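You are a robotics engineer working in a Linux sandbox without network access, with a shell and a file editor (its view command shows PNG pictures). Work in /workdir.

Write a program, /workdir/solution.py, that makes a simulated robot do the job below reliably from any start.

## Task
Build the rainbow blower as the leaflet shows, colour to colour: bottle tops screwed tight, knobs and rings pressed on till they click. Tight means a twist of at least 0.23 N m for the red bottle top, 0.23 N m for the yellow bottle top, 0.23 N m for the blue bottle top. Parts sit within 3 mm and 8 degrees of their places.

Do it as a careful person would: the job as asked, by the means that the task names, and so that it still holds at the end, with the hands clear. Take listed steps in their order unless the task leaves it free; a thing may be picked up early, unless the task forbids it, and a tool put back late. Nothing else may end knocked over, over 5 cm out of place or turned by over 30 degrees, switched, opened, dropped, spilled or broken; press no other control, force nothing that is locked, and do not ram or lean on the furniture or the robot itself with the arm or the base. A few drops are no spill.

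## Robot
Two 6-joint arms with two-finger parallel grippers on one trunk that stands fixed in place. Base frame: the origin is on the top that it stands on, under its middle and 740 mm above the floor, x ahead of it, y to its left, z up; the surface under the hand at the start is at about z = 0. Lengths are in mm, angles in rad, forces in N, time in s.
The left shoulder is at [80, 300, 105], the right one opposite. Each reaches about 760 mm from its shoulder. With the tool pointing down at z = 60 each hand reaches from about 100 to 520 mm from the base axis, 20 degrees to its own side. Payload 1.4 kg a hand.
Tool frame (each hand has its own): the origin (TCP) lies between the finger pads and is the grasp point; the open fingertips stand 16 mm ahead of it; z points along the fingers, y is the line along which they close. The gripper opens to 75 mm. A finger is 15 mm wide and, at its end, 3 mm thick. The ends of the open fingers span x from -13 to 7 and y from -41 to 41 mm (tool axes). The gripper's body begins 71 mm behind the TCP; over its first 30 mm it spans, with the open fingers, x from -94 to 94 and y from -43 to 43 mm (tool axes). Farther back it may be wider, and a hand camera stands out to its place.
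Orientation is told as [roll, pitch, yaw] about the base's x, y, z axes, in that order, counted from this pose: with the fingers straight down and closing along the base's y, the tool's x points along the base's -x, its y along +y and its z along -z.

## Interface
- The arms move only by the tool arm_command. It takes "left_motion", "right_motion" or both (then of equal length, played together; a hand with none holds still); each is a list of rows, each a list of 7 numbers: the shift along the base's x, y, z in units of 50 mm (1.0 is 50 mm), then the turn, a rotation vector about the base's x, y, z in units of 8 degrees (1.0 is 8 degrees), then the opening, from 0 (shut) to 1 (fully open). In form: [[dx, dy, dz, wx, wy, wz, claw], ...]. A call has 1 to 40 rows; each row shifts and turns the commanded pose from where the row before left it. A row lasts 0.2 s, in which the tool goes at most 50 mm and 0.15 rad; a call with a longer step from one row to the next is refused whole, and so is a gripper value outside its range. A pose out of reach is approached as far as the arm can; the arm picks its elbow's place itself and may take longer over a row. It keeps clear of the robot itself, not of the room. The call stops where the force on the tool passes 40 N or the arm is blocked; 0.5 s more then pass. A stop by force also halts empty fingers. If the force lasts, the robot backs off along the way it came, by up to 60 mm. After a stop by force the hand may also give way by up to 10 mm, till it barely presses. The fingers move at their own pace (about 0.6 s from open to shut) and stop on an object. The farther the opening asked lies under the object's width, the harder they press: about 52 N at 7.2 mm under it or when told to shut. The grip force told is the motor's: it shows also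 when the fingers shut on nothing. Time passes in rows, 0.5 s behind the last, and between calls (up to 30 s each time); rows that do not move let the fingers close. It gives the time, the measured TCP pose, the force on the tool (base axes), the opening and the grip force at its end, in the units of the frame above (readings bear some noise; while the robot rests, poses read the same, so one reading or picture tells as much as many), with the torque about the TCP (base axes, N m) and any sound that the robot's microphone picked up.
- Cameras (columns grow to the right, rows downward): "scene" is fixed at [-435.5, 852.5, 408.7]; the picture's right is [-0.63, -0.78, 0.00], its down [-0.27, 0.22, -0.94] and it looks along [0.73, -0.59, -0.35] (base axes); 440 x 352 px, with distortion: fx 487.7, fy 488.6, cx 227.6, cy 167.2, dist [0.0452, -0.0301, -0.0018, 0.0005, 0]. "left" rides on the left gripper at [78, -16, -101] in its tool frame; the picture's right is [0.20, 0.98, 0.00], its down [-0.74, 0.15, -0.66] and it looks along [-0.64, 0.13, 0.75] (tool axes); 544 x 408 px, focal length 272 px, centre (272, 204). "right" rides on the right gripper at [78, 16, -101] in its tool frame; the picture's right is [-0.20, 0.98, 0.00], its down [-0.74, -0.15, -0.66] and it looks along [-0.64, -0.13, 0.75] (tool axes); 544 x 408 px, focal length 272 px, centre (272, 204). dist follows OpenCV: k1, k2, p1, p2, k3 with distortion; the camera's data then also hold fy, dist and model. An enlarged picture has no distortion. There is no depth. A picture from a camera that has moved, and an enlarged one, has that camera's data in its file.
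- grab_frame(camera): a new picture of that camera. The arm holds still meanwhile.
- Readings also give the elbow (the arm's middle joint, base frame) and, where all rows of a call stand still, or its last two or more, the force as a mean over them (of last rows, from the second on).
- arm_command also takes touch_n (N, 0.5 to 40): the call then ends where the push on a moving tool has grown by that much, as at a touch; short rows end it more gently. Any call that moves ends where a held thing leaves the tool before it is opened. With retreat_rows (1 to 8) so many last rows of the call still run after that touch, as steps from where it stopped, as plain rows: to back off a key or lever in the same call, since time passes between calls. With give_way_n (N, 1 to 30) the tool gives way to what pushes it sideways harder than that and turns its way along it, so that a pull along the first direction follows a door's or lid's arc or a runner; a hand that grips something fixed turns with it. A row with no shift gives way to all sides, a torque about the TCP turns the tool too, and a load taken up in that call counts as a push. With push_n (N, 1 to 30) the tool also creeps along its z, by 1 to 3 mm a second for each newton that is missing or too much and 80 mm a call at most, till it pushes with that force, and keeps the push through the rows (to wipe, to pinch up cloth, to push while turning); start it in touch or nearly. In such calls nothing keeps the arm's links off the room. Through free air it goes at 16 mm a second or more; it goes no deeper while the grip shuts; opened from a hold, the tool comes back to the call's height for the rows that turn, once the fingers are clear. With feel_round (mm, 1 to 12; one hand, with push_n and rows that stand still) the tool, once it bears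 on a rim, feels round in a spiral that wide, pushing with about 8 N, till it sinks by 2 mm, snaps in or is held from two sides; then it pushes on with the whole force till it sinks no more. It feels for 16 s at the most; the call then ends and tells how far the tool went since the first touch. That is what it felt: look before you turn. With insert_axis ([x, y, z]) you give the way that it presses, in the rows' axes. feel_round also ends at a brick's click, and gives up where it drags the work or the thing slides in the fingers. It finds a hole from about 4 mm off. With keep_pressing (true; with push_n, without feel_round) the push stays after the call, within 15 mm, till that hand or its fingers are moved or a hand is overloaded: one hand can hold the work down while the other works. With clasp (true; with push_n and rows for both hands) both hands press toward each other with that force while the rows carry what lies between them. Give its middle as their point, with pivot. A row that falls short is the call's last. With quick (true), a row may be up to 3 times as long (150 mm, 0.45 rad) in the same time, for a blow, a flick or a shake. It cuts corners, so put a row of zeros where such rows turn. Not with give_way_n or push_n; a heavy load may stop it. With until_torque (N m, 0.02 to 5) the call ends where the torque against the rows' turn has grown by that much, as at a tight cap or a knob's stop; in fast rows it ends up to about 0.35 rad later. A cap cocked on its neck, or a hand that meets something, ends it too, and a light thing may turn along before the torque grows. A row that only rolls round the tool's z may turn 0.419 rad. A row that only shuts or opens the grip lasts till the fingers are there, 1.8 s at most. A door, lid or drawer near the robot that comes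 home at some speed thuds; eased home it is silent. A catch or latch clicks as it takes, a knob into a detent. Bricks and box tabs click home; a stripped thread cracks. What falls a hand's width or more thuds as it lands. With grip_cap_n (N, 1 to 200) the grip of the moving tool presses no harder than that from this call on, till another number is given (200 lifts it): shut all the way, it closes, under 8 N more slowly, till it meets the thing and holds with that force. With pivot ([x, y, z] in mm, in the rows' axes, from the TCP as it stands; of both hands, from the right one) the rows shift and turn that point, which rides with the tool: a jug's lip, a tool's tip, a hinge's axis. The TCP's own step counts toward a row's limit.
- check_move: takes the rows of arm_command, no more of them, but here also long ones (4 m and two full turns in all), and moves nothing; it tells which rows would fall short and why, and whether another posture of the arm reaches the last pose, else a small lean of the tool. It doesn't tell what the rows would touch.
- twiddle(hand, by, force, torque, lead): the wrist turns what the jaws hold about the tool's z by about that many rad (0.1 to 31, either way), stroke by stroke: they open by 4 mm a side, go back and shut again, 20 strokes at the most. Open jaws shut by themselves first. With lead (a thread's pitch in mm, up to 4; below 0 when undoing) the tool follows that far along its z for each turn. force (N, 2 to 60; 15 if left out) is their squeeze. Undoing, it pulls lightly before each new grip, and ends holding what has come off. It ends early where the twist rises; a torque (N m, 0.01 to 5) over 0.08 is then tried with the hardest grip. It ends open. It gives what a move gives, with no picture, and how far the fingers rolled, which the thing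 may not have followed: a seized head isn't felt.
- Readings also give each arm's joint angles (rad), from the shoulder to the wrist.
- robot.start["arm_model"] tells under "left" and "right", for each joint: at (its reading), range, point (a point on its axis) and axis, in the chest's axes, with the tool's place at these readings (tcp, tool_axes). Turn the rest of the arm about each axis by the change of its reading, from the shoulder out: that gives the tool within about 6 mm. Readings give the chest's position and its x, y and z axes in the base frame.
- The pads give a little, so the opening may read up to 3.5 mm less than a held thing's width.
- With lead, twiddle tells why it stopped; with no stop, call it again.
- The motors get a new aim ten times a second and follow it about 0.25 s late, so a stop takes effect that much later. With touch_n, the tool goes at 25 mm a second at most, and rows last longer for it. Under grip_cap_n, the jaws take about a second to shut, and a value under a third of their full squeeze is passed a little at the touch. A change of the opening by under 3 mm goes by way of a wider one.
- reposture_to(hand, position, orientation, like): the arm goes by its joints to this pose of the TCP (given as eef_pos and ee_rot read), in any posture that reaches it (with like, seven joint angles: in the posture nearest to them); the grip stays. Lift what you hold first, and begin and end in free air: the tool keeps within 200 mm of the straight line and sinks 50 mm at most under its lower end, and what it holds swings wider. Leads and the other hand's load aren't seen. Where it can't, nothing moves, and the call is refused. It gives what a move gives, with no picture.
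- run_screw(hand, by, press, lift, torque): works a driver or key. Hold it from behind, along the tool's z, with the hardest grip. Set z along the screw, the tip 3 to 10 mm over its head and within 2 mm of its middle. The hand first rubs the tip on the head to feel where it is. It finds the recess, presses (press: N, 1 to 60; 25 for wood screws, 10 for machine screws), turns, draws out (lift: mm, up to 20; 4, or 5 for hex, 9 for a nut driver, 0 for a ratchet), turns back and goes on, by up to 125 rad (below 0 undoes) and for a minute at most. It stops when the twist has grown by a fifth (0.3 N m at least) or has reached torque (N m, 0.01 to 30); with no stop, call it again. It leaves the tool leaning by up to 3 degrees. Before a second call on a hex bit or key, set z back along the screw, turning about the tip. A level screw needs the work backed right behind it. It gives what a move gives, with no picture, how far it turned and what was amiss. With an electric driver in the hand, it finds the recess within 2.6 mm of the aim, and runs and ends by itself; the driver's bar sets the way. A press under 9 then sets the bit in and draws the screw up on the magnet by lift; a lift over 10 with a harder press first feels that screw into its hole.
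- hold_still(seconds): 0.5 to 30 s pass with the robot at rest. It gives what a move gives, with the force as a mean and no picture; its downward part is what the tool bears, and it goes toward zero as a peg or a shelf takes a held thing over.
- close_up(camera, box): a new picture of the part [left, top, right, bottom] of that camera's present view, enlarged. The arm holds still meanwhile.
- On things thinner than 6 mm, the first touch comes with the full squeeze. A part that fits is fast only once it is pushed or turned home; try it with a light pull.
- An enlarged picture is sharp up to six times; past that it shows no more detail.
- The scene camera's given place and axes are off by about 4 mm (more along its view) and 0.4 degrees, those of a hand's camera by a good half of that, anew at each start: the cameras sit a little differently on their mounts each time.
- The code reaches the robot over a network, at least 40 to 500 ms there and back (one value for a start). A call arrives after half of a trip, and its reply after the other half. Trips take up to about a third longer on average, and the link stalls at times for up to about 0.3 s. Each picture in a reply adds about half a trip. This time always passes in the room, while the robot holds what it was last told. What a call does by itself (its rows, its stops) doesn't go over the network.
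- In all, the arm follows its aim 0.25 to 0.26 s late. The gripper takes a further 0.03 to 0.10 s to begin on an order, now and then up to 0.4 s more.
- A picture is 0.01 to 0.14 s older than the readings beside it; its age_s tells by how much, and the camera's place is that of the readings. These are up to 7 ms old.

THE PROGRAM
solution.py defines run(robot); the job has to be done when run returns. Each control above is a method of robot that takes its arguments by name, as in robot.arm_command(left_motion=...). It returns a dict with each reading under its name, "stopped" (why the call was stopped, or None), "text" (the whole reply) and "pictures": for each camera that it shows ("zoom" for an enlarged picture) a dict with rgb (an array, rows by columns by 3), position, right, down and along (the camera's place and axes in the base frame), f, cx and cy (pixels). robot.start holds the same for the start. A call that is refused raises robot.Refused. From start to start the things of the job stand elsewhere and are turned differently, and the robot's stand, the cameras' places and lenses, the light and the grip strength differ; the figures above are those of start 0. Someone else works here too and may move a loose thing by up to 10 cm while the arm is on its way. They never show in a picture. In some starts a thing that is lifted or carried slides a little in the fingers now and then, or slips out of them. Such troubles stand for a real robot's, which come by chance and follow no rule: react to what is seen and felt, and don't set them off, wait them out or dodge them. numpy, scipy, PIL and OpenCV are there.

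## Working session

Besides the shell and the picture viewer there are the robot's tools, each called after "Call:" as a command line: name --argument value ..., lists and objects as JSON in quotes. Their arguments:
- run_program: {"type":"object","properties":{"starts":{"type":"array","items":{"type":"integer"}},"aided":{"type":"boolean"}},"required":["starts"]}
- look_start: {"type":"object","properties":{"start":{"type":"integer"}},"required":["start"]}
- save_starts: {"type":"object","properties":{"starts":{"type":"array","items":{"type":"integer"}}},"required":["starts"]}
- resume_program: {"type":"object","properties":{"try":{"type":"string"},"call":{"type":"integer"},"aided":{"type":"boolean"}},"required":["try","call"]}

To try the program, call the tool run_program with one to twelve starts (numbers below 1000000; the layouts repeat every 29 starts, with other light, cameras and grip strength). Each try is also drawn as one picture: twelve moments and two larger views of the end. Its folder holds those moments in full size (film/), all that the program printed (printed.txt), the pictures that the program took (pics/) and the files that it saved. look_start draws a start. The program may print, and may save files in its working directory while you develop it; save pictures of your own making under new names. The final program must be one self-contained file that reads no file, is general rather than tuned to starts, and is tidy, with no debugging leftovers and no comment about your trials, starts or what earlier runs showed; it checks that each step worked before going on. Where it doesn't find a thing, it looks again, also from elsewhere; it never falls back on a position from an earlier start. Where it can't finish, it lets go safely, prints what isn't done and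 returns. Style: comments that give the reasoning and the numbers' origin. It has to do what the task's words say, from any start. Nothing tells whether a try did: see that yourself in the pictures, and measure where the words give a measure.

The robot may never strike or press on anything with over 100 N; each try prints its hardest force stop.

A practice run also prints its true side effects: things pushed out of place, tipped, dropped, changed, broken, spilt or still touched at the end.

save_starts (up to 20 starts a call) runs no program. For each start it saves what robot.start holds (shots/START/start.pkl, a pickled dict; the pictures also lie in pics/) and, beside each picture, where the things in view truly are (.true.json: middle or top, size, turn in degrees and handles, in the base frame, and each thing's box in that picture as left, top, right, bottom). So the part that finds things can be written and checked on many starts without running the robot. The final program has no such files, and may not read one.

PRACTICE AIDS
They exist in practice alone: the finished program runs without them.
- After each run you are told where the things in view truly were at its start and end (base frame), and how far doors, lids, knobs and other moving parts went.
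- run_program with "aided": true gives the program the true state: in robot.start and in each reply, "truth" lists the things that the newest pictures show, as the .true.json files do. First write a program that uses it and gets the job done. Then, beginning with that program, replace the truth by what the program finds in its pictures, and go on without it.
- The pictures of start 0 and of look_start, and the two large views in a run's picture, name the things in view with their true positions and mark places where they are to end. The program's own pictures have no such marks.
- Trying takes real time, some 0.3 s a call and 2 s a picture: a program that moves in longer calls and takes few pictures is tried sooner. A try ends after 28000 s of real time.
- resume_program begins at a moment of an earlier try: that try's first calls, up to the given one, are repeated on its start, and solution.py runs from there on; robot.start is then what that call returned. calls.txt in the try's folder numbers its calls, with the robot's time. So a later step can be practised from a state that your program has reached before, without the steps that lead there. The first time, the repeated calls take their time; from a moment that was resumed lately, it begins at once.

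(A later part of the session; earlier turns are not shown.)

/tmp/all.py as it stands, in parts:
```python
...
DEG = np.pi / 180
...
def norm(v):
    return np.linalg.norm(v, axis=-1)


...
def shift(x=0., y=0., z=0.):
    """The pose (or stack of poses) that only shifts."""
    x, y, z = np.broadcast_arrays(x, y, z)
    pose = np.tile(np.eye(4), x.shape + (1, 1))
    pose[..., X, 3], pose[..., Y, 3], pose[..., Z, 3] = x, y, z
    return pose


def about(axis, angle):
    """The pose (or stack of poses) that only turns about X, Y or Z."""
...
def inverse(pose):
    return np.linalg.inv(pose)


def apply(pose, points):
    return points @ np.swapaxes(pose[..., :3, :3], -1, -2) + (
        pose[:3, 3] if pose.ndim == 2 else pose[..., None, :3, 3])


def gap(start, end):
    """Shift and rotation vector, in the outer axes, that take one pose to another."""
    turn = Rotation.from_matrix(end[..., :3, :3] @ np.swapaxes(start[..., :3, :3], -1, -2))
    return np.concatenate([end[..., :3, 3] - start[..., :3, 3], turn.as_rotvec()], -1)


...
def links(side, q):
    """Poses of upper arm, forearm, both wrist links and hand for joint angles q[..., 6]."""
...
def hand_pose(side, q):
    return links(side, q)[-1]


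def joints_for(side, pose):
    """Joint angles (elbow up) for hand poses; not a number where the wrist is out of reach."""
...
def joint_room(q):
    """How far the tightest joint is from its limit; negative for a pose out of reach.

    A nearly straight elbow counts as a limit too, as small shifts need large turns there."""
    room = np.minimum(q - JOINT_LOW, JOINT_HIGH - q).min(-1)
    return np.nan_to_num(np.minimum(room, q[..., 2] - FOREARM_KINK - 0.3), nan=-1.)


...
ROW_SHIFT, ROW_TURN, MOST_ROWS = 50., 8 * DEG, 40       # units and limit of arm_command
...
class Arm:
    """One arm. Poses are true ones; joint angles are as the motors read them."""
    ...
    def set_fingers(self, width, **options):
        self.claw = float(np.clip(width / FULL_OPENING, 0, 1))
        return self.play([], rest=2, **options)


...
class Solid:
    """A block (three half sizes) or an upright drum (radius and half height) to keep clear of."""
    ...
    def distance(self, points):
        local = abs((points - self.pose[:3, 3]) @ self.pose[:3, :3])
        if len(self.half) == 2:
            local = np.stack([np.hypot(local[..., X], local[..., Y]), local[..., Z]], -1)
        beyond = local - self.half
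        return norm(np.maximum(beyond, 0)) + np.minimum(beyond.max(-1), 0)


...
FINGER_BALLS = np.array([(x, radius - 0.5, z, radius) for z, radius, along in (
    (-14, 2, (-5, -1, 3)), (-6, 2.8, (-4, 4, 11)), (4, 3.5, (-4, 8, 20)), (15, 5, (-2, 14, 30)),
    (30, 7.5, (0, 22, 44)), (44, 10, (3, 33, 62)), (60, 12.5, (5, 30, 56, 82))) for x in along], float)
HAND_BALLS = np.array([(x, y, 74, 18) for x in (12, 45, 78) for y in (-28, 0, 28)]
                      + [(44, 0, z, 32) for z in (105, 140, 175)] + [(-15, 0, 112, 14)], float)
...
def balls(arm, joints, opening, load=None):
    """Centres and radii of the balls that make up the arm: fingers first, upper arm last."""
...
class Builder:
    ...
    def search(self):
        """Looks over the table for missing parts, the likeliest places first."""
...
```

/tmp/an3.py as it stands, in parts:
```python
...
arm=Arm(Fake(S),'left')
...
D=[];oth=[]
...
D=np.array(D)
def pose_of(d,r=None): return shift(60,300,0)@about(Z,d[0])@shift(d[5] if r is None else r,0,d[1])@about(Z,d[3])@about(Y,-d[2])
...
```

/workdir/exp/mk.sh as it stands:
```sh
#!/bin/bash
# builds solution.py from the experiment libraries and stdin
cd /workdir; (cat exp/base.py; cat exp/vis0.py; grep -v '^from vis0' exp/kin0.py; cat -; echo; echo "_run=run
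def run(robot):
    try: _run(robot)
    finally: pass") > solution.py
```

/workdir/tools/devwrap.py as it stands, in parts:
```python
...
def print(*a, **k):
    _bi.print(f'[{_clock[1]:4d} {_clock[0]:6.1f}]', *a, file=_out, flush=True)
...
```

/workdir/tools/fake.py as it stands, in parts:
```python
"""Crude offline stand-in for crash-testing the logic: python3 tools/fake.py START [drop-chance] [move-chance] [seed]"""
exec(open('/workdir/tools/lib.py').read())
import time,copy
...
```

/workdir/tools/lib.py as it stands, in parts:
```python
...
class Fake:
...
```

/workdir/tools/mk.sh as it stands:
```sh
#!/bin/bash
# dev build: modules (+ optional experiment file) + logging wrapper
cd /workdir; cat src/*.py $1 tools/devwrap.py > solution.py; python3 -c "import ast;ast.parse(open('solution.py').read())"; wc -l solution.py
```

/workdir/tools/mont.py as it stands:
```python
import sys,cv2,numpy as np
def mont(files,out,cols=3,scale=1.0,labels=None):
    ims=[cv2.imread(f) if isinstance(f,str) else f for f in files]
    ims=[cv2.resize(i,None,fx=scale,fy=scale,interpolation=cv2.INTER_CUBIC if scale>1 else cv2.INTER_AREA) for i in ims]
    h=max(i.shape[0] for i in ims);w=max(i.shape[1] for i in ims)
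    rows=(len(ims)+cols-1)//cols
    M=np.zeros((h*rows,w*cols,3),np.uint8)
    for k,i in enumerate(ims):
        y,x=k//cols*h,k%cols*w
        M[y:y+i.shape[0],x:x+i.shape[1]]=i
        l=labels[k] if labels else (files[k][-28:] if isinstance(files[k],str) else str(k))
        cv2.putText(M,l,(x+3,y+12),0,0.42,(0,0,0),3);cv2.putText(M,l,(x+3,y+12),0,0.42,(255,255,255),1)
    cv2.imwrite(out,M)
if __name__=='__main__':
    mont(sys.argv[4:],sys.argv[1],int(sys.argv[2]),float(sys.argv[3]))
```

```bash
cd /workdir && cat > /tmp/an4.py <<'E'
__name__='x'
exec(open('/tmp/an3.py').read())
from scipy.optimize import least_squares
Db=D[D[:,6]==1]
P=np.array([pose_of(d) for d in Db]);Q=joints_for('left',P);OP=Db[:,4]
nf=2*len(FINGER_BALLS);nh=len(HAND_BALLS)
C=np.array([balls(arm,q[None],op)[0][0] for q,op in zip(Q,OP)])[:,:nf+nh+2];rad=balls(arm,Q[:1],36)[1][:nf+nh+2]
U=links('left',Q)[0];L=apply(inverse(U),C)
du=norm(L-np.stack([0*L[...,0],0*L[...,0],np.clip(L[...,2],0,264)],-1))-rad
rr=norm(C[...,:2]-[60,300])-rad
tip=np.r_[0:3,nf//2:nf//2+3]
for z in (22,35,75,110):
  print('z',z)
  for i in np.flatnonzero((Db[:,1]==z)&(Db[:,0]==0))[:26]:
    d=Db[i];f=du[i,:nf].argmin();g=rr[i,:nf].argmin()
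    print('lean%4d roll%5d op%3d r%4d q1 %.2f'%(d[2]/DEG,d[3]/DEG,d[4],d[5],Q[i,1]),'tip r %3d'%rr[i,tip].min(),'fing r %3d z %3d du %3d'%(rr[i,g],C[i,g,2],du[i,f]),'body du %3d'%du[i,nf:nf+9].min(),'cam r %3d z %3d du %3d'%(rr[i,-2],C[i,-2,2],du[i,-2]),L[i,-2].round())
E
python3 /tmp/an4.py
```

```text
z 22
lean -30 roll   83 op 36 r 114 q1 -0.03 tip r  91 fing r  83 z  71 du  72 body du  71 cam r 108 z 157 du  97 [  62. -103.   51.]
lean -10 roll -122 op 72 r 154 q1 -0.51 tip r 121 fing r  69 z  66 du  59 body du  67 cam r 163 z 143 du 154 [110. 137. -18.]
lean   6 roll   44 op 36 r 108 q1 -0.58 tip r  90 fing r  75 z  82 du  59 body du  56 cam r  72 z 120 du  66 [ 25. -85.   2.]
lean -12 roll  -15 op 72 r 142 q1 -0.01 tip r 127 fing r 127 z   9 du 126 body du 128 cam r  59 z 146 du  40 [62.  7. 40.]
lean  34 roll  -49 op 72 r 143 q1 -0.69 tip r 118 fing r  75 z  74 du  64 body du  66 cam r  76 z  64 du  71 [ 17.  64. -67.]
lean  22 roll  -98 op 36 r 134 q1 -0.44 tip r 111 fing r  90 z  98 du  72 body du  67 cam r 157 z  90 du 141 [112.  98. -69.]
lean -30 roll -112 op 72 r 146 q1 -0.22 tip r 112 fing r  74 z  58 du  69 body du  75 cam r 117 z 157 du 112 [ 63. 119.  40.]
lean  13 roll   84 op 72 r 134 q1 -0.52 tip r  94 fing r  72 z  81 du  57 body du  68 cam r 155 z 107 du 140 [ 103. -112.  -56.]
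lean  10 roll  -17 op 36 r 184 q1 -0.27 tip r 174 fing r 158 z  81 du 140 body du 138 cam r  60 z 113 du  41 [61. 16. -9.]
lean -16 roll  107 op 36 r 134 q1 -0.40 tip r 113 fing r  85 z  70 du  73 body du  66 cam r 148 z 149 du 142 [  93. -136.    9.]
lean  13 roll  112 op 72 r 142 q1 -0.44 tip r 103 fing r  71 z  99 du  53 body du  68 cam r 196 z 106 du 179 [160. -97. -74.]
lean -12 roll  106 op 36 r 136 q1 -0.43 tip r 115 fing r  88 z  73 du  74 body du  68 cam r 153 z 145 du 147 [ 100. -136.   -1.]
lean -13 roll   -1 op 72 r 139 q1 -0.01 tip r 133 fing r 133 z   9 du 134 body du 130 cam r  60 z 146 du  41 [ 62. -14.  41.]
lean  36 roll  -17 op 72 r 199 q1 -0.67 tip r 193 fing r 145 z  73 du 131 body du 122 cam r  50 z  58 du  48 [ 11.  14. -68.]
lean  38 roll   58 op 36 r 137 q1 -0.58 tip r 121 fing r  82 z  72 du  71 body du  61 cam r 125 z  54 du 117 [  66.  -64. -105.]
lean  15 roll  -77 op 72 r 132 q1 -0.55 tip r  93 fing r  70 z  81 du  54 body du  65 cam r 116 z 103 du 103 [ 62. 102. -40.]
lean  36 roll   19 op 36 r 180 q1 -0.78 tip r 176 fing r 128 z  73 du 113 body du 103 cam r  64 z  58 du  62 [  4. -49. -69.]
lean -28 roll   95 op 36 r 126 q1 -0.13 tip r 105 fing r  85 z  72 du  74 body du  70 cam r 124 z 156 du 116 [  73. -118.   43.]
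lean -28 roll  104 op 72 r 130 q1 -0.20 tip r  93 fing r  65 z  72 du  57 body du  66 cam r 131 z 156 du 125 [  76. -126.   37.]
lean  31 roll    2 op 36 r 204 q1 -0.59 tip r 205 fing r 165 z  75 du 148 body du 137 cam r  57 z  69 du  48 [ 27. -21. -61.]
lean   0 roll  -44 op 72 r 121 q1 -0.39 tip r  91 fing r  86 z  81 du  69 body du  76 cam r  46 z 130 du  39 [27. 56. 16.]
lean  35 roll  -43 op 36 r 164 q1 -0.65 tip r 152 fing r 108 z  73 du  94 body du  84 cam r  75 z  60 du  70 [ 21.  55. -72.]
lean   5 roll   64 op 36 r 128 q1 -0.48 tip r 106 fing r  88 z  82 du  72 body du  68 cam r 116 z 121 du 106 [  66. -109.  -15.]
lean  28 roll   57 op 72 r 136 q1 -0.64 tip r 106 fing r  70 z  77 du  57 body du  63 cam r 118 z  77 du 106 [ 56. -87. -76.]
lean -13 roll  -81 op 72 r 124 q1 -0.30 tip r  83 fing r  70 z  79 du  56 body du  69 cam r  90 z 146 du  85 [48. 96. 29.]
lean  13 roll  -30 op 36 r 168 q1 -0.39 tip r 155 fing r 134 z  81 du 116 body du 113 cam r  56 z 108 du  40 [ 45.  41. -15.]
z 35
lean  21 roll  -78 op 72 r 136 q1 -0.54 tip r  97 fing r  73 z  92 du  54 body du  67 cam r 124 z 103 du 110 [ 78.  96. -48.]
lean   4 roll   30 op 36 r  91 q1 -0.62 tip r  77 fing r  68 z  95 du  49 body du  49 cam r  41 z 136 du  41 [ 12. -63.  30.]
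lean  -8 roll -112 op 72 r 142 q1 -0.52 tip r 105 fing r  70 z  86 du  53 body du  65 cam r 145 z 154 du 141 [ 95. 133.   3.]
lean -10 roll  102 op 72 r 136 q1 -0.45 tip r  97 fing r  73 z  88 du  55 body du  68 cam r 153 z 156 du 149 [ 106. -135.    7.]
lean  17 roll  100 op 72 r 134 q1 -0.49 tip r  93 fing r  71 z 109 du  52 body du  67 cam r 180 z 112 du 163 [143. -97. -67.]
lean -25 roll  -87 op 72 r 122 q1 -0.17 tip r  82 fing r  69 z  87 du  53 body du  69 cam r  85 z 168 du  80 [49. 90. 56.]
lean  -8 roll   69 op 36 r 121 q1 -0.36 tip r  98 fing r  87 z  93 du  68 body du  69 cam r 111 z 153 du 107 [  70. -109.   26.]
lean  18 roll  -30 op 72 r 174 q1 -0.48 tip r 156 fing r 128 z  93 du 110 body du 112 cam r  57 z 110 du  40 [ 45.  40. -18.]
lean  21 roll   25 op 72 r 137 q1 -0.73 tip r 123 fing r  93 z  92 du  76 body du  74 cam r  55 z 103 du  46 [ 17. -64. -16.]
lean -14 roll -111 op 36 r 139 q1 -0.48 tip r 119 fing r  87 z  85 du  70 body du  65 cam r 132 z 160 du 131 [ 81. 130.  20.]
lean  27 roll  -32 op 36 r 170 q1 -0.64 tip r 160 fing r 122 z  90 du 103 body du  97 cam r  53 z  91 du  40 [ 26.  43. -36.]
lean  13 roll  108 op 72 r 139 q1 -0.49 tip r  99 fing r  71 z 106 du  52 body du  68 cam r 189 z 120 du 172 [ 153. -102.  -63.]
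lean  30 roll   48 op 72 r 135 q1 -0.74 tip r 110 fing r  70 z  89 du  55 body du  59 cam r 100 z  85 du  88 [ 41. -81. -63.]
lean  13 roll  -81 op 72 r 134 q1 -0.54 tip r  94 fing r  72 z  94 du  53 body du  67 cam r 123 z 119 du 111 [ 76. 106. -28.]
lean   7 roll  -47 op 72 r 118 q1 -0.56 tip r  89 fing r  74 z  95 du  55 body du  63 cam r  50 z 131 du  47 [25. 65. 16.]
lean -24 roll  -88 op 72 r 122 q1 -0.19 tip r  82 fing r  68 z  87 du  52 body du  67 cam r  86 z 168 du  82 [50. 92. 55.]
lean  24 roll    2 op 36 r 205 q1 -0.47 tip r 204 fing r 172 z  91 du 153 body du 146 cam r  64 z  97 du  46 [ 54. -21. -36.]
lean -14 roll  -66 op 36 r 116 q1 -0.26 tip r  92 fing r  88 z  91 du  69 body du  71 cam r  67 z 160 du  64 [43. 74. 46.]
lean -15 roll   33 op 72 r  69 q1 -0.32 tip r  46 fing r  46 z  22 du  49 body du  51 cam r  33 z 161 du  33 [ 17. -52.  54.]
lean   1 roll  -73 op 72 r 131 q1 -0.46 tip r  91 fing r  75 z  95 du  55 body du  70 cam r  97 z 140 du  92 [58. 99. 11.]
lean   6 roll  -26 op 72 r 165 q1 -0.31 tip r 146 fing r 135 z  95 du 116 body du 120 cam r  54 z 132 du  42 [56. 32. 11.]
lean  27 roll   16 op 36 r 175 q1 -0.65 tip r 170 fing r 133 z  90 du 114 body du 108 cam r  58 z  92 du  44 [ 28. -48. -37.]
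lean  38 roll   38 op 36 r 137 q1 -0.86 tip r 127 fing r  80 z  85 du  65 body du  56 cam r  83 z  68 du  76 [ 13. -66. -72.]
lean  -3 roll  -21 op 72 r 154 q1 -0.17 tip r 136 fing r 136 z  21 du 120 body du 124 cam r  54 z 147 du  41 [61. 20. 33.]
lean   9 roll   12 op 72 r 158 q1 -0.40 tip r 149 fing r 137 z  94 du 118 body du 116 cam r  52 z 127 du  40 [ 48. -40.   4.]
lean  -3 roll  -47 op 72 r 108 q1 -0.42 tip r  77 fing r  74 z  94 du  55 body du  65 cam r  41 z 147 du  39 [26. 56. 35.]
z 75
lean  18 roll   62 op 72 r 125 q1 -0.66 tip r  91 fing r  64 z 133 du  51 body du  68 cam r 116 z 150 du 112 [  87. -101.  -10.]
lean -17 roll -111 op 72 r 138 q1 -0.50 tip r 102 fing r  67 z 123 du  50 body du  67 cam r 126 z 203 du 138 [ 97. 128.  59.]
lean -25 roll   18 op 36 r  66 q1 -0.18 tip r  49 fing r  49 z  64 du  44 body du  72 cam r  29 z 208 du  27 [ 36. -34.  99.]
lean -28 roll   39 op 72 r  86 q1 -0.09 tip r  55 fing r  55 z  65 du  49 body du  79 cam r  62 z 210 du  54 [ 52. -56. 101.]
lean -11 roll  106 op 36 r 130 q1 -0.54 tip r 109 fing r  82 z 127 du  66 body du  68 cam r 149 z 197 du 159 [ 121. -136.   36.]
lean  25 roll   -3 op 36 r 202 q1 -0.53 tip r 201 fing r 168 z 131 du 150 body du 147 cam r  57 z 135 du  44 [ 66. -10.  -3.]
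lean -16 roll  108 op 72 r 134 q1 -0.50 tip r  97 fing r  66 z 123 du  50 body du  67 cam r 148 z 202 du 159 [ 119. -137.   47.]
lean   7 roll  -45 op 36 r 110 q1 -0.63 tip r  92 fing r  75 z 135 du  61 body du  68 cam r  42 z 170 du  50 [40. 61. 52.]
lean   8 roll    8 op 72 r 134 q1 -0.51 tip r 128 fing r 118 z 135 du 103 body du 104 cam r  28 z 169 du  35 [ 47. -33.  47.]
lean -23 roll   35 op 72 r  81 q1 -0.18 tip r  54 fing r  54 z  64 du  47 body du  75 cam r  49 z 207 du  48 [ 47. -53.  96.]
lean -22 roll   46 op 72 r  94 q1 -0.19 tip r  60 fing r  60 z  63 du  50 body du  77 cam r  67 z 206 du  67 [ 57. -69.  93.]
lean -23 roll  -56 op 36 r 102 q1 -0.18 tip r  78 fing r  78 z  64 du  64 body du  78 cam r  49 z 207 du  47 [49. 50. 95.]
lean -20 roll  -11 op 36 r 103 q1 -0.11 tip r  89 fing r  89 z  63 du  78 body du 103 cam r  38 z 205 du  29 [52. -2. 96.]
lean   6 roll  -50 op 36 r 113 q1 -0.59 tip r  94 fing r  78 z 135 du  63 body du  70 cam r  51 z 173 du  59 [46. 67. 51.]
lean  12 roll  -75 op 36 r 126 q1 -0.60 tip r 104 fing r  82 z 134 du  68 body du  71 cam r 106 z 162 du 108 [ 81. 102.  15.]
lean  -7 roll  -89 op 36 r 119 q1 -0.52 tip r  97 fing r  77 z 133 du  64 body du  67 cam r 101 z 192 du 110 [ 75. 110.  58.]
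lean -17 roll   78 op 72 r 116 q1 -0.33 tip r  75 fing r  67 z 130 du  50 body du  72 cam r 110 z 203 du 115 [  83. -110.   76.]
lean -21 roll  -98 op 36 r 122 q1 -0.40 tip r 101 fing r  78 z 129 du  65 body du  65 cam r  96 z 206 du 104 [ 69. 106.  81.]
lean   3 roll  123 op 72 r 143 q1 -0.57 tip r 109 fing r  58 z 139 du  48 body du  68 cam r 195 z 177 du 191 [ 180. -110.  -30.]
lean -16 roll  -98 op 72 r 122 q1 -0.45 tip r  83 fing r  60 z 130 du  48 body du  66 cam r 101 z 202 du 111 [ 74. 111.  73.]
lean  14 roll   26 op 36 r  90 q1 -0.82 tip r  79 fing r  59 z 134 du  46 body du  53 cam r  41 z 159 du  46 [ 27. -63.  51.]
lean -14 roll  -72 op 72 r 115 q1 -0.35 tip r  74 fing r  69 z 131 du  52 body du  74 cam r  72 z 200 du  78 [59. 81. 80.]
lean   3 roll  -85 op 36 r 121 q1 -0.58 tip r  99 fing r  78 z 135 du  65 body du  68 cam r 109 z 177 du 116 [ 82. 111.  33.]
lean  13 roll  -87 op 72 r 124 q1 -0.60 tip r  84 fing r  63 z 134 du  50 body du  70 cam r 124 z 160 du 123 [ 96. 109.   2.]
lean -22 roll    7 op 72 r  86 q1 -0.15 tip r  77 fing r  77 z  64 du  70 body du  91 cam r  34 z 207 du  29 [ 45. -25.  96.]
lean  14 roll  -75 op 36 r 127 q1 -0.60 tip r 105 fing r  83 z 134 du  68 body du  72 cam r 108 z 159 du 108 [ 82. 102.   9.]
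z 110
lean   2 roll   48 op 72 r 102 q1 -0.58 tip r  72 fing r  62 z 170 du  50 body du  84 cam r  73 z 213 du  93 [ 75. -88.  81.]
lean   4 roll   48 op 72 r 101 q1 -0.61 tip r  71 fing r  60 z 170 du  50 body du  82 cam r  73 z 210 du  93 [ 74. -88.  77.]
lean -15 roll  -99 op 72 r 110 q1 -0.52 tip r  71 fing r  47 z 166 du  47 body du  71 cam r  92 z 236 du 114 [ 83. 108. 105.]
lean -12 roll  -60 op 72 r 105 q1 -0.39 tip r  67 fing r  67 z  97 du  48 body du  85 cam r  52 z 233 du  69 [ 64.  65. 112.]
lean  13 roll  -54 op 72 r 107 q1 -0.69 tip r  76 fing r  53 z 169 du  52 body du  80 cam r  60 z 195 du  78 [64. 78. 64.]
lean  -6 roll   42 op 72 r  98 q1 -0.45 tip r  69 fing r  69 z  96 du  50 body du  87 cam r  61 z 226 du  79 [ 69. -75. 102.]
lean -19 roll  -86 op 72 r 108 q1 -0.41 tip r  68 fing r  54 z 164 du  50 body du  74 cam r  76 z 239 du  92 [ 72.  89. 116.]
lean   4 roll  -64 op 72 r 111 q1 -0.59 tip r  74 fing r  58 z 170 du  52 body du  84 cam r  71 z 211 du  91 [74. 86. 78.]
lean  13 roll  -85 op 72 r 114 q1 -0.64 tip r  74 fing r  53 z 169 du  51 body du  82 cam r 115 z 195 du 129 [106. 108.  34.]
lean  -6 roll   86 op 36 r 113 q1 -0.54 tip r  91 fing r  72 z 169 du  71 body du  80 cam r 123 z 226 du 144 [ 112. -123.   75.]
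lean -14 roll  -82 op 72 r 103 q1 -0.46 tip r  62 fing r  51 z 166 du  46 body du  74 cam r  72 z 235 du  90 [ 70.  88. 111.]
lean  10 roll   85 op 72 r 111 q1 -0.65 tip r  71 fing r  50 z 169 du  49 body du  80 cam r 135 z 201 du 150 [ 127. -117.   25.]
lean  20 roll   57 op 36 r 103 q1 -0.76 tip r  85 fing r  56 z 167 du  58 body du  73 cam r  99 z 182 du 111 [ 90. -98.  21.]
lean -29 roll -121 op 72 r 146 q1 -0.49 tip r 116 fing r  64 z 135 du  50 body du  69 cam r 122 z 245 du 146 [110. 127. 100.]
lean  -8 roll  -53 op 36 r 105 q1 -0.42 tip r  83 fing r  81 z 168 du  64 body du  88 cam r  45 z 228 du  63 [ 62.  59. 108.]
lean  36 roll    8 op 72 r 183 q1 -0.82 tip r 183 fing r 137 z 160 du 130 body du 127 cam r  44 z 145 du  42 [ 56. -32.   0.]
lean -18 roll  -64 op 36 r 105 q1 -0.32 tip r  81 fing r  81 z 138 du  64 body du  84 cam r  55 z 238 du  68 [ 64.  65. 120.]
lean   8 roll  -37 op 36 r  93 q1 -0.69 tip r  78 fing r  62 z 170 du  55 body du  79 cam r  24 z 204 du  44 [47. 46. 90.]
lean -23 roll   60 op 72 r 106 q1 -0.22 tip r  67 fing r  67 z  99 du  49 body du  87 cam r  88 z 242 du  94 [ 79. -85. 123.]
lean   1 roll   -9 op 36 r 105 q1 -0.52 tip r  97 fing r  95 z 170 du  76 body du 102 cam r  -5 z 215 du  29 [51. -2. 98.]
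lean  15 roll  -86 op 36 r 114 q1 -0.63 tip r  92 fing r  71 z 169 du  68 body du  82 cam r 119 z 191 du 131 [110. 107.  26.]
lean  21 roll   17 op 72 r  67 q1 -1.02 tip r  64 fing r  41 z 167 du  45 body du  63 cam r  43 z 179 du  44 [ 36. -56.  85.]
lean  21 roll  -38 op 36 r  94 q1 -0.87 tip r  81 fing r  50 z 167 du  54 body du  70 cam r  39 z 178 du  53 [44. 61. 62.]
lean   1 roll  -78 op 36 r 109 q1 -0.60 tip r  86 fing r  68 z 170 du  65 body du  80 cam r  89 z 215 du 109 [ 84. 101.  77.]
lean  -1 roll  109 op 72 r 117 q1 -0.65 tip r  79 fing r  50 z 169 du  49 body du  79 cam r 153 z 219 du 174 [ 147. -130.   33.]
lean  25 roll   68 op 36 r 108 q1 -0.70 tip r  88 fing r  60 z 166 du  61 body du  73 cam r 121 z 171 du 122 [112. -92.  -7.]
```

```bash
cd /workdir && cat > /tmp/an5.py <<'E'
__name__='x'
exec(open('/tmp/an3.py').read())
from scipy.optimize import least_squares
Db=D[D[:,6]==1]
P=np.array([pose_of(d) for d in Db]);Q=joints_for('left',P);OP=Db[:,4]
U=links('left',Q)[0];H=inverse(U)@P
F=FINGER_BALLS
def model(p,H=H,P=P,OP=OP,parts=False):
    n=len(H)
    fing=np.concatenate([(F[None,:,:3]+np.outer(OP/2,[0,1,0])[:,None])*[1,s,1] for s in(1,-1)],1);fr=np.tile(F[:,3],2)+p[0]
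    b=p[1:5];b2=p[5:9];cam=p[9:13];cam2=p[13:17]
    fix=np.array([b[:3],b[:3]*[1,-1,1],b2[:3],b2[:3]*[1,-1,1],cam[:3],cam2[:3]]);rad=np.r_[fr,b[3],b[3],b2[3],b2[3],cam[3],cam2[3]]
    C=np.concatenate([fing,np.broadcast_to(fix,(n,)+fix.shape)],1)
    L=apply(H,C);W=apply(P,C)
    d1=norm(L-np.stack([0*L[...,0],0*L[...,0],np.clip(L[...,2],0,264)],-1))-42-rad
    d2=np.hypot(np.hypot(L[...,0],L[...,2]),np.maximum(abs(L[...,1])-p[18],0))-p[17]-rad
    d3=Solid(shift(60,300,p[20]/2),(p[19],p[20]/2)).distance(W)-rad
    if parts: return d1,d2,d3
    return np.minimum(np.minimum(d1,d2),d3).min(-1)
s=np.sign(arm.mount[1,3])
p0=np.array([5,78,28,74,36,12,28,74,30,-84,17*s,108,20,-48,9*s,110,14,50,5,45,80.])
best=None
for k in range(6):
    r=least_squares(lambda p:np.r_[model(p),0.1*(p-p0)],p0+np.random.default_rng(k).normal(0,5*(k>0),len(p0)),loss='soft_l1',f_scale=2)
    print(round(r.cost),r.x.round());best=r if best is None or r.cost<best.cost else best
p=best.x;c=model(p);print(np.percentile(c,[0,2,10,25,50,75,90,98,100]))
d=np.array(model(p,parts=True));print(Counter((int(i),max(int(j)-2*len(F),-1)) for i,j in [np.unravel_index(d[:,k].argmin(),d[:,k].shape) for k in range(len(c))]))
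for i in np.argsort(-abs(c))[:20]: print((Db[i]/[DEG,1,DEG,DEG,1,1,1]).round(),round(c[i]))
E
python3 /tmp/an5.py
```

```text
1891 [    6.    44.    -1.   157.    62.    -2.    57.    58.    11.  -111.   -17.   126.    -3.   -48.    -9.   111.    14.  1640. -1693.    30.    80.]
4819 [  8.  50.  -4.  78.  69.  -2.  58.  61.  16. -84. -18. 122.  21.  91.   2. 291. 162.  42.   0.  26.  80.]
5224 [  8.  47.   9.  80.  65.  -2.  58.  61.  15. -84. -18. 123.  21.  27. 114. 308.  65.  42.   0.  26.  80.]
4708 [ -2.  70. -46. 274. 115.  12.  44.  61.  21. -81. -16. 110.  16. -92.  78.  84. -27.  54.  -7.  36.  76.]
5195 [  8.  49.   6.  81.  68.  -2.  58.  62.  16. -84. -18. 122.  21.  44. -96. 269.  60.  42.  -0.  26.  80.]
1596 [    7.    42.     4.   159.    23.    84.   194.   -20.    21.    35.    -2.   168.    26.    31.    -1.   162.    26.  1887. -1902.    27.    80.]
[-10.6   -3.25  -1.64  -0.87  -0.02   0.82   1.96   3.07   4.92]
Counter({(1, 0): 182, (1, 5): 160, (1, 1): 145, (1, 4): 140, (1, -1): 119, (0, -1): 92, (2, 2): 5, (1, 2): 3, (2, 3): 3, (1, 3): 2})
[  0. 110.  20.  13.  36.  65.   1.] -11
[  0.  35.  39.  -7.  36. 210.   1.] -6
[  0.  22.  40.   3.  72. 189.   1.] -6
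[ 50. 110.   3.  42.  36.  96.   1.] 5
[ 50. 110. -10.  21.  36.  77.   1.] -5
[ 50. 110.  18.  17.  72.  65.   1.] -5
[ 50.  22. -28.  44.  36. 126.   1.] 5
[  0.  35.  35.  -8.  36. 211.   1.] -5
[ 50. 110.  -9.  59.  36. 107.   1.] 5
[  0.  22.  29.  -5.  36. 204.   1.] -4
[ 50.  22. -23.  34.  72. 125.   1.] 4
[  0.  75. -26.  19.  36.  66.   1.] -4
[ 50.  75.  28.  29.  36. 101.   1.] -4
[  0.  22.  35. -15.  36. 204.   1.] -4
[  0.  22.  37. -18.  72. 199.   1.] -4
[ 50. 110.  -3.  59.  36. 106.   1.] 4
[  0. 110.  13. -54.  72. 107.   1.] 4
[-90. 110.   7.  68.  36. 114.   1.] 4
[ 50.  35. -13.  33.  36. 124.   1.] 4
[  0.  22.  32.   2.  36. 204.   1.] -4
```

```bash
cd /workdir && cat > /tmp/an6.py <<'E'
__name__='x'
exec(open('/tmp/an3.py').read())
from scipy.optimize import least_squares
Db=D[D[:,6]==1]
P=np.array([pose_of(d) for d in Db]);Q=joints_for('left',P);OP=Db[:,4]*0+75
U=links('left',Q)[0];H=inverse(U)@P
F=FINGER_BALLS
def model(p,H=H,P=P,OP=OP,parts=False):
    n=len(H)
    fing=np.concatenate([(F[None,:,:3]+np.outer(OP/2,[0,1,0])[:,None])*[1,s,1] for s in(1,-1)],1);fr=np.tile(F[:,3],2)+p[0]
    cam=p[1:5];cam2=p[5:9]
    fix=np.array([cam[:3],cam2[:3]]);rad=np.r_[fr,cam[3],cam2[3]]
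    C=np.concatenate([fing,np.broadcast_to(fix,(n,)+fix.shape)],1)
    L=apply(H,C);W=apply(P,C)
    d1=norm(L-np.stack([0*L[...,0],0*L[...,0],np.clip(L[...,2],0,264)],-1))-p[9]-rad
    d2=np.hypot(np.hypot(L[...,0],L[...,2]-p[14]),np.maximum(abs(L[...,1])-p[11],0))-p[10]-rad
    d3=Solid(shift(60,300,p[13]/2),(p[12],p[13]/2)).distance(W)-rad
    if parts: return d1,d2,d3
    return np.minimum(np.minimum(d1,d2),d3).min(-1)
s=np.sign(arm.mount[1,3])
p0=np.array([5,-84,17*s,108,22,-48,9*s,110,14,42,50,5,45,80.,0])
best=None
for k in range(8):
    r=least_squares(lambda p:np.r_[model(p),0.3*(p-p0)],p0+np.random.default_rng(k).normal(0,5*(k>0),len(p0)),loss='soft_l1',f_scale=2,bounds=(p0-30,p0+30))
    print(round(r.cost),r.x.round());best=r if best is None or r.cost<best.cost else best
p=best.x;c=model(p);print(np.percentile(c,[0,2,10,25,50,75,90,98,100]))
d=np.array(model(p,parts=True));print(Counter((int(i),max(int(j)-2*len(F),-1)) for i,j in [np.unravel_index(d[:,k].argmin(),d[:,k].shape) for k in range(len(c))]))
for i in np.argsort(-abs(c))[:20]: print((Db[i]/[DEG,1,DEG,DEG,1,1,1]).round(),round(c[i]))
E
python3 /tmp/an6.py
```

```text
5591 [  0. -83. -16. 104.  17. -18.  12. 140.  12.  38.  49.  -4.  34.  80.  -8.]
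5591 [ -0. -83. -16. 104.  17. -18.  12. 140.  12.  38.  49.  -4.  34.  80.  -8.]
5522 [ -3. -83. -16. 103.  14. -18. -12. 140.  27.  41.  53.  -4.  37.  80.  -8.]
5789 [ -3. -54. -12. 121.  17. -78. -15.  97.  17.  36.  54.  -7.  37.  80.  -8.]
5523 [ -3. -83. -16. 103.  14. -18. -12. 140.  27.  41.  52.  -4.  37.  80.  -8.]
5524 [  1. -84. -18. 122.  15. -18.  -0. 135.  21.  48.  47.  -4.  33.  80. -11.]
5523 [  3. -84. -18. 123.  17. -18.  16. 140.  12.  46.  44.  -4.  31.  80. -12.]
5591 [ -0. -83. -16. 104.  17. -18.  12. 140.  12.  38.  49.  -4.  34.  80.  -8.]
[-18.1   -6.33  -3.73  -2.12  -0.18   2.43   6.93  35.83  56.02]
Counter({(1, -1): 572, (1, 0): 135, (0, 0): 115, (1, 1): 28, (2, -1): 1})
[ 50.  22. -28. 119.  72. 200.   1.] 56
[ -35.   35.  -30. -122.   36.  199.    1.] 48
[ 50.  22.  41. -32.  72. 238.   1.] 47
[ 50.  22. -28.  52.  72. 132.   1.] 47
[ 50.  22. -28.  44.  36. 126.   1.] 47
[ 50.  22. -16. 109.  72. 181.   1.] 44
[ 50.  22. -19. 106.  72. 177.   1.] 43
[-35.  22.  35.  24.  72. 212.   1.] 42
[ -35.   22.  -15. -120.   36.  192.    1.] 40
[-90.  35. -25. 108.  72. 176.   1.] 40
[-90.  22. -15. 105.  36. 174.   1.] 39
[ 50.  22. -13.  49.  72. 135.   1.] 38
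[ 50.  22. -12.  39.  36. 130.   1.] 38
[-90.  22.  24. -66.  36. 173.   1.] 38
[ 50.  22. -16.  55.  72. 137.   1.] 37
[ 50.  22. -28.  93.  72. 159.   1.] 37
[ -35.   22.  -15. -107.   72.  172.    1.] 36
[ 50.  22. -23.  34.  72. 125.   1.] 36
[-90.  35. -13. 104.  36. 171.   1.] 35
[ 50.  22. -10.  50.  36. 136.   1.] 34
```

```bash
cd /workdir && cat > /tmp/an7.py <<'E'
__name__='x'
exec(open('/tmp/an3.py').read())
from scipy.optimize import least_squares
Db=D[D[:,6]==1]
P=np.array([pose_of(d) for d in Db]);Q=joints_for('left',P)
U=links('left',Q)[0];H=inverse(U)@P
F=FINGER_BALLS
def model(p,parts=False):
    n=len(H)
    fing=np.concatenate([(F[None,:,:3]+np.outer(OP/2,[0,1,0])[:,None])*[1,s,1] for s in(1,-1)],1);fr=np.tile(F[:,3],2)+p[0]
    cam=p[1:5];cam2=p[5:9]
    fix=np.array([cam[:3],cam2[:3]]);rad=np.r_[fr,cam[3],cam2[3]]
    C=np.concatenate([fing,np.broadcast_to(fix,(n,)+fix.shape)],1)
    L=apply(H,C);W=apply(P,C)
    d1=norm(L-np.stack([0*L[...,0],0*L[...,0],np.clip(L[...,2],0,264)],-1))-p[9]-rad
    d2=np.hypot(np.hypot(L[...,0],L[...,2]-p[14]),np.maximum(abs(L[...,1])-p[11],0))-p[10]-rad
    d3=Solid(shift(60,300,p[13]/2),(p[12],p[13]/2)).distance(W)-rad
    d4=Solid(shift(60,300,0),p[15:18]).distance(W)-rad-p[18]
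    if parts: return d1,d2,d3,d4
    return np.minimum(np.minimum(d1,d2),np.minimum(d3,d4)).min(-1)
s=np.sign(arm.mount[1,3])
p0=np.array([0,-84,17*s,108,22,-48,9*s,110,14,42,50,5,45,80.,0,36,100,20,5])
for OP in (Db[:,4]*0+75,Db[:,4]):
  best=None
  for k in range(4):
    r=least_squares(lambda p:np.r_[model(p),0.3*(p-p0)],p0+np.random.default_rng(k).normal(0,5*(k>0),len(p0)),loss='soft_l1',f_scale=2,bounds=(p0-30,p0+30))
    print(round(r.cost),r.x.round());best=r if best is None or r.cost<best.cost else best
  p=best.x;c=model(p);print(np.percentile(c,[0,2,10,25,50,75,90,98,100]))
  d=np.array(model(p,parts=True));print(Counter((int(i),max(int(j)-2*len(F),-1)) for i,j in [np.unravel_index(d[:,k].argmin(),d[:,k].shape) for k in range(len(c))]))
  for i in np.argsort(-abs(c))[:8]: print((Db[i]/[DEG,1,DEG,DEG,1,1,1]).round(),round(c[i]))
E
python3 /tmp/an7.py
```

```text
2423 [ -2. -84. -16. 105.  14. -52.  -9. 108.   4.  41.  51.  -3.  42.  80.  -7.  22.  94.  43.  20.]
2421 [  2. -84. -16. 105.  19. -52. -10. 118.   9.  36.  47.  -3.  37.  80.  -7.  22.  94.  43.  15.]
2450 [  1. -84. -16. 105.  17. -50. -11. 134.  13.  37.  48.  -3.  38.  80.  -7.  20.  94.  42.  18.]
2421 [  2. -84. -16. 105.  19. -52.  -9. 110.   9.  36.  47.  -3.  38.  80.  -7.  21.  94.  42.  17.]
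[-11.55  -5.95  -3.53  -1.9   -0.06   2.04   4.11   7.72  12.86]
Counter({(1, -1): 497, (1, 0): 130, (0, 0): 108, (3, -1): 96, (3, 0): 15, (1, 1): 5})
[   0.   35.  -29. -117.   36.  155.    1.] 13
[   0.   22.  -18. -120.   36.  155.    1.] 12
[ 50.  35. -27.   1.  72. 104.   1.] -12
[ 50.  35. -20.   7.  36. 106.   1.] -11
[ 50.  22. -17. -44.  36. 123.   1.] 11
[-35.  35.  -1. -31.  72. 151.   1.] 10
[ 50.  35. -30.  12.  72. 111.   1.] -10
[ 50.  22. -19. -44.  36. 120.   1.] 10
7700 [  5. -72. -15. 105.  22. -48.  -9. 111.  14.  39.  63. -24.  43.  80.   3.  38. 112.  50.   5.]
7703 [  3. -72. -15. 105.  21. -49.  -9. 113.  16.  40.  64. -25.  42.  80.   3.  38. 112.  50.   6.]
7697 [  4. -72. -16. 105.  20. -60.  -5. 121.  14.  40.  64. -25.  44.  80.   3.  40. 114.  50.   4.]
7700 [  3. -72. -15. 106.  21. -51. -11. 102.  16.  41.  65. -25.  42.  80.   4.  39. 112.  50.   6.]
[-18.57 -11.92  -8.09  -4.55   0.03   5.73  11.81  17.63  23.16]
Counter({(1, -1): 480, (1, 0): 163, (3, -1): 118, (0, 0): 63, (1, 1): 15, (3, 0): 12})
[  0.  22. -28.  95.  36. 126.   1.] 23
[-35.  35. -24. 109.  36. 139.   1.] 22
[   0.   35.  -29. -117.   36.  155.    1.] 22
[  0.  35. -27. 102.  36. 131.   1.] 21
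[  0.  22. -26.  91.  36. 124.   1.] 21
[-35.  22. -25.  88.  36. 123.   1.] 21
[  0.  22. -30.  92.  36. 121.   1.] 21
[   0.   22.  -18. -120.   36.  155.    1.] 20
```

```bash
cd /workdir && cat > exp/selfc3.py <<'E'
def run(robot):
    arm = Arm(robot, 'left'); rng = np.random.default_rng(3); n = 0
    arm.set_fingers(36); arm.set_fingers(36)
    f = open('probe.jsonl', 'w')
    while n < 800:
        own = n % 2
        base = np.array([60, 300 if own else -300, 0.])
        a = rng.uniform(-100, 100) * DEG if own else rng.uniform(10, 100) * DEG
        z, lean, roll = rng.choice([20., 20., 35., 75.]), rng.uniform(-25, 42) * DEG, rng.uniform(-180, 180) * DEG
        rs = np.array([220, 190, 160, 130, 100, 70, 50.])
        poses = shift(*base) @ about(Z, a) @ shift(rs, 0, z) @ about(Z, roll) @ about(Y, -lean)
        q = joints_for('left', poses)
        ok = np.cumprod(joint_room(q) > 0.02) > 0
        if ok.sum() < 5: continue
        q = q[ok]
        up = joints_for('left', shift(z=70) @ poses[0])
        if joint_room(up) < 0.01: up = q[0]
        P = hand_pose('left', np.vstack([np.linspace(arm.read, up, 6), q[:1], q[-1:]]))
        rows = [s + [36 / 75] for s in (gap(P[:-1], P[1:]) / np.repeat([ROW_SHIFT, ROW_TURN], 3)).tolist()]
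        t = robot._r.check_move(left_motion=rows)['text']; n += 1
        f.write(_json.dumps(dict(own=own, a=a, z=z, lean=lean, roll=roll, op=arm.opening, r=rs[ok][-1], t=t)) + '\n'); f.flush()
E
tools/mk.sh exp/selfc3.py
```

```text
2088 solution.py
```

Call:
run_program --starts '[15]' --aided true

```text
start 15: the program ran to its end; ended at 258 s after 802 calls; force stops 0; side effects: none; picture: runs/019_start15/film.png
truly, at the start (base frame, mm): air box middle [242.0, 69.0, 23.0], turned -91.0 degrees; check valve middle [299.0, 309.0, 14.0], turned -107.0 degrees; red terry pad middle [201.0, -231.0, 7.0], turned 86.0 degrees; check valve middle [475.0, 322.0, 14.0], turned 34.0 degrees; yellow terry pad middle [396.0, -107.0, 7.0], turned 158.0 degrees; check valve middle [132.0, 256.0, 14.0], turned -26.0 degrees; blue terry pad middle [135.0, -69.0, 7.0], turned -100.0 degrees; red bottle top middle [367.0, 7.0, 26.0], turned 145.0 degrees; red clamp ring middle [379.0, 314.0, 11.0], turned -74.0 degrees; yellow tap knob middle [198.0, -118.0, 10.0], turned 150.0 degrees; yellow bottle top middle [107.0, 78.0, 42.0], turned 139.0 degrees; yellow clamp ring middle [50.0, 487.0, 11.0], turned 66.0 degrees; blue tap knob middle [302.0, -192.0, 10.0], turned 58.0 degrees; blue bottle top middle [462.0, 413.0, 42.0], turned -63.0 degrees; blue clamp ring middle [204.0, 383.0, 11.0], turned -18.0 degrees; bottle top holder middle [414.0, 131.0, 11.0], turned -80.0 degrees
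truly, at the end (base frame, mm): air box middle [242.0, 69.0, 23.0], turned -91.0 degrees; check valve middle [299.0, 309.0, 14.0], turned -107.0 degrees; red terry pad middle [201.0, -231.0, 7.0], turned 86.0 degrees; check valve middle [475.0, 322.0, 14.0], turned 34.0 degrees; yellow terry pad middle [396.0, -107.0, 7.0], turned 158.0 degrees; check valve middle [132.0, 256.0, 14.0], turned -26.0 degrees; blue terry pad middle [135.0, -69.0, 7.0], turned -100.0 degrees; red bottle top middle [367.0, 7.0, 26.0], turned 145.0 degrees; red clamp ring middle [379.0, 314.0, 11.0], turned -74.0 degrees; yellow tap knob middle [198.0, -118.0, 10.0], turned 150.0 degrees; yellow bottle top middle [107.0, 78.0, 42.0], turned 139.0 degrees; yellow clamp ring middle [50.0, 487.0, 11.0], turned 66.0 degrees; blue tap knob middle [302.0, -192.0, 10.0], turned 58.0 degrees; blue bottle top middle [462.0, 413.0, 42.0], turned -63.0 degrees; blue clamp ring middle [204.0, 383.0, 11.0], turned -18.0 degrees; bottle top holder middle [414.0, 131.0, 11.0], turned -80.0 degrees

real 285 cpu 2 sim 3 calls 2
```

```bash
cd /workdir && cat > /tmp/an8.py <<'E'
exec(open('/workdir/tools/lib.py').read())
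import re
from scipy.optimize import least_squares
S=pickle.load(open('runs/017_start15/start.pkl','rb'))
arm=Arm(Fake(S),'left')
def load(f):
    D=[]
    for r in map(json.loads,open(f)):
        m=re.search(r'short: row 7 \(row 7: (.*?); short by ([\d.]+) mm and ([\d.]+) rad',r['t'])
        if m and 'body' in m[1]: D.append((r['a'],r['z'],r['lean'],r['roll'],r['op'],r['r']+float(m[2]),r.get('own',1)))
    return np.array(D)
D1=load('runs/018_start15/probe.jsonl');D1[:,4]=75;D2=load('runs/019_start15/probe.jsonl')
print(len(D2),D2[:,6].sum(),Counter(re.sub(r'[\d.]+','#',json.loads(l)['t'])[:110] for l in open('runs/019_start15/probe.jsonl')).most_common(6))
F=FINGER_BALLS;s=np.sign(arm.mount[1,3])
def prep(Db):
    P=np.array([shift(60,300 if d[6] else -300,0)@about(Z,d[0])@shift(d[5],0,d[1])@about(Z,d[3])@about(Y,-d[2]) for d in Db]);Q=joints_for('left',P)
    U=np.where(Db[:,6,None,None]>0,links('left',Q)[0],links('right',np.array([0.007,0.457,1.279,1.44,0,0]))[0])
    return inverse(U)@P,shift(-60,np.where(Db[:,6]>0,-300,300),0)@P,Db[:,4].copy()
def model(p,X,parts=False):
    H,P,OP=X;n=len(H)
    fing=np.concatenate([(F[None,:,:3]+np.outer(OP/2,[0,1,0])[:,None])*[1,s,1] for s in(1,-1)],1);fr=np.tile(F[:,3],2)
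    fix=np.vstack([HAND_BALLS,p[0:4]]);rad=np.r_[fr,fix[:,3]]
    C=np.concatenate([fing,np.broadcast_to(fix[:,:3],(n,len(fix),3))],1)
    L=apply(H,C);W=apply(P,C)
    d1=norm(L-np.stack([0*L[...,0],0*L[...,0],np.clip(L[...,2],0,264)],-1))-p[4]-rad
    d2=norm(L-[p[5],0,p[6]])-p[7]-rad
    d3=Solid(shift(0,0,0),(p[8],80)).distance(W)-rad
    d4=Solid(shift(0,0,p[9]),abs(p[10:13])).distance(W)-rad-p[13]
    if parts: return d1,d2,d3,d4
    return np.minimum(np.minimum(d1,d2),np.minimum(d3,d4)).min(-1)
p0=np.array([-84,17*s,105,18,39,0,-7,46,38,20,10,80,10,30])
for op in (75,36):
  Db=np.vstack([D1,D2]);Db[len(D1):,4]=op;X=prep(Db);best=None
  for k in range(3):
    r=least_squares(lambda p:np.r_[model(p,X),0.2*(p-p0)],p0+np.random.default_rng(k).normal(0,4*(k>0),len(p0)),loss='soft_l1',f_scale=2,bounds=(p0-30,p0+30))
    print(round(r.cost),r.x.round());best=r if best is None or r.cost<best.cost else best
  p=best.x;c=model(p,X)
  for m in (np.arange(len(c))<len(D1),(np.arange(len(c))>=len(D1))&(Db[:,6]>0),Db[:,6]==0): print(np.percentile(c[m],[0,2,10,25,50,75,90,98,100]))
  d=np.array(model(p,X,parts=True));print(Counter((int(i),max(int(j)-2*len(F),-1)) for i,j in [np.unravel_index(d[:,k].argmin(),d[:,k].shape) for k in range(len(c))]))
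  for i in np.argsort(-abs(c))[:8]: print((Db[i]/[DEG,1,DEG,DEG,1,1,1]).round(),round(c[i]))
E
python3 /tmp/an8.py
```

```text
550 373.0 [("left hand would fall short: row # (row #: the arm would meet the robot's body; short by # mm and # rad; no cle", 550), ('left hand would fall short: row # (row #: the arm would meet the other arm; short by # mm and # rad; no clear ', 140), ("left hand would fall short: row #, # (row #: the arm would meet the robot's body; short by # mm and # rad; no ", 47), ("left hand would fall short: row #, #, # (row #: the arm would meet the robot's body; short by # mm and # rad; ", 46), ('every row is in reach', 13), ('left hand would fall short: row #, #, # (row #: the arm would meet the other arm; short by # mm and # rad; no ', 4)]Traceback (most recent call last):
  File "/tmp/an8.py", line 35, in <module>
    r=least_squares(lambda p:np.r_[model(p,X),0.2*(p-p0)],p0+np.random.default_rng(k).normal(0,4*(k>0),len(p0)),loss='soft_l1',f_scale=2,bounds=(p0-30,p0+30))
    return func(*args, **kwargs)
    vector_fun = VectorFunction(
        fun_wrapped,
    ...<6 lines>...
        workers=workers
    )
    self._update_fun()
    ~~~~~~~~~~~~~~~~^^
    self.f = self.fun_wrapped(xp_copy(self.x))
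             ~~~~~~~~~~~~~~~~^^^^^^^^^^^^^^^^^
    return np.atleast_1d(self.fun(x))
                         ~~~~~~~~^^^
    return self.f(x, *self.args, **self.kwargs)
           ~~~~~~^^^^^^^^^^^^^^^^^^^^^^^^^^^^^^
  File "/tmp/an8.py", line 35, in <lambda>
    r=least_squares(lambda p:np.r_[model(p,X),0.2*(p-p0)],p0+np.random.default_rng(k).normal(0,4*(k>0),len(p0)),loss='soft_l1',f_scale=2,bounds=(p0-30,p0+30))
                                   ~~~~~^^^^^
  File "/tmp/an8.py", line 27, in model
    d3=Solid(shift(0,0,0),(p[8],80)).distance(W)-rad
             ~~~~~^^^^^^^
  File "/tmp/all.py", line 48, in shift
    pose[..., X, 3], pose[..., Y, 3], pose[..., Z, 3] = x, y, z
    ~~~~^^^^^^^^^^^
ValueError: setting an array element with a sequence. The requested array has an inhomogeneous shape after 2 dimensions. The detected shape was (3, 1401) + inhomogeneous part.
```

```bash
cd /workdir && sed -i 's/X=prep(Db)/XX=prep(Db)/; s/model(p,X)/model(p,XX)/g; s/model(p,X,parts=True)/model(p,XX,parts=True)/; s/def model(p,X,parts/def model(p,XX,parts/; s/H,P,OP=X;/H,P,OP=XX;/' /tmp/an8.py && python3 /tmp/an8.py | tail -n +2
```

```text
10896 [-84. -18. 114.  16.  45.   2.  -3.  46.  35.  35.  38.  97.  24.   0.]
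10896 [-84. -18. 114.  16.  45.   2.  -3.  46.  35.  35.  38.  97.  24.   0.]
10896 [-84. -18. 114.  16.  45.   3.  -3.  46.  35.  35.  37.  97.  24.   0.]
[-10.85  -7.64  -3.21  -1.18   0.86   3.11   5.52   9.31  17.16]
[-22.42 -20.31 -16.   -11.94  -5.35   0.2    3.39   6.56  62.97]
[-14.3  -11.59  -8.54  -3.4   -0.21   4.69  16.96  76.96 100.41]
Counter({(1, -1): 629, (3, -1): 362, (0, 13): 217, (1, 13): 144, (3, 13): 19, (1, 2): 11, (0, -1): 9, (1, 12): 8, (1, 0): 2})
[ 98.  75.  26. 179.  75. 215.   0.] 100
[  87.   75.   39. -166.   75.  207.    0.] 89
[  91.   75.   24. -169.   75.  206.    0.] 85
[  80.   20.   37. -155.   75.  220.    0.] 82
[ 95.  35.  20. 175.  75. 214.   0.] 72
[  75.   35.   35. -140.   75.  211.    0.] 68
[  62.   20.   38. -111.   75.  219.    0.] 63
[-80.  75. -14. -77.  75. 204.   1.] 63
6303 [-86. -18. 111.  14.  44.  -1.  -4.  50.  35.  38.  16.  93.   0.  24.]
6303 [-85. -18. 111.  15.  45.   0.  -5.  48.  36.  37.  15.  92.   0.  26.]
6291 [-85. -18. 112.  15.  46.   2.  -6.  47.  36.  37.  15.  92.  -0.  26.]
[-11.83  -8.85  -4.07  -2.11   0.08   2.12   3.9    5.96  12.27]
[-12.51  -8.24  -5.03  -2.9   -0.16   1.88   4.     6.25  65.55]
[-6.69 -5.05 -3.92 -2.48  0.69  2.75  6.85 74.7  88.21]
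Counter({(1, -1): 550, (3, -1): 367, (0, 13): 222, (1, 13): 138, (1, 2): 38, (1, 0): 26, (3, 13): 18, (1, 3): 12, (1, 5): 8, (1, 12): 7, (1, 8): 5, (0, -1): 5, (1, 6): 4, (2, -1): 1})
[ 98.  75.  26. 179.  36. 215.   0.] 88
[  62.   20.   38. -111.   36.  219.    0.] 78
[  87.   75.   39. -166.   36.  207.    0.] 76
[  91.   75.   24. -169.   36.  206.    0.] 76
[  80.   20.   37. -155.   36.  220.    0.] 74
[  72.   35.   20. -115.   36.  215.    0.] 68
[  71.   20.   30. -129.   36.  220.    0.] 67
[-80.  75. -14. -77.  36. 204.   1.] 66
```

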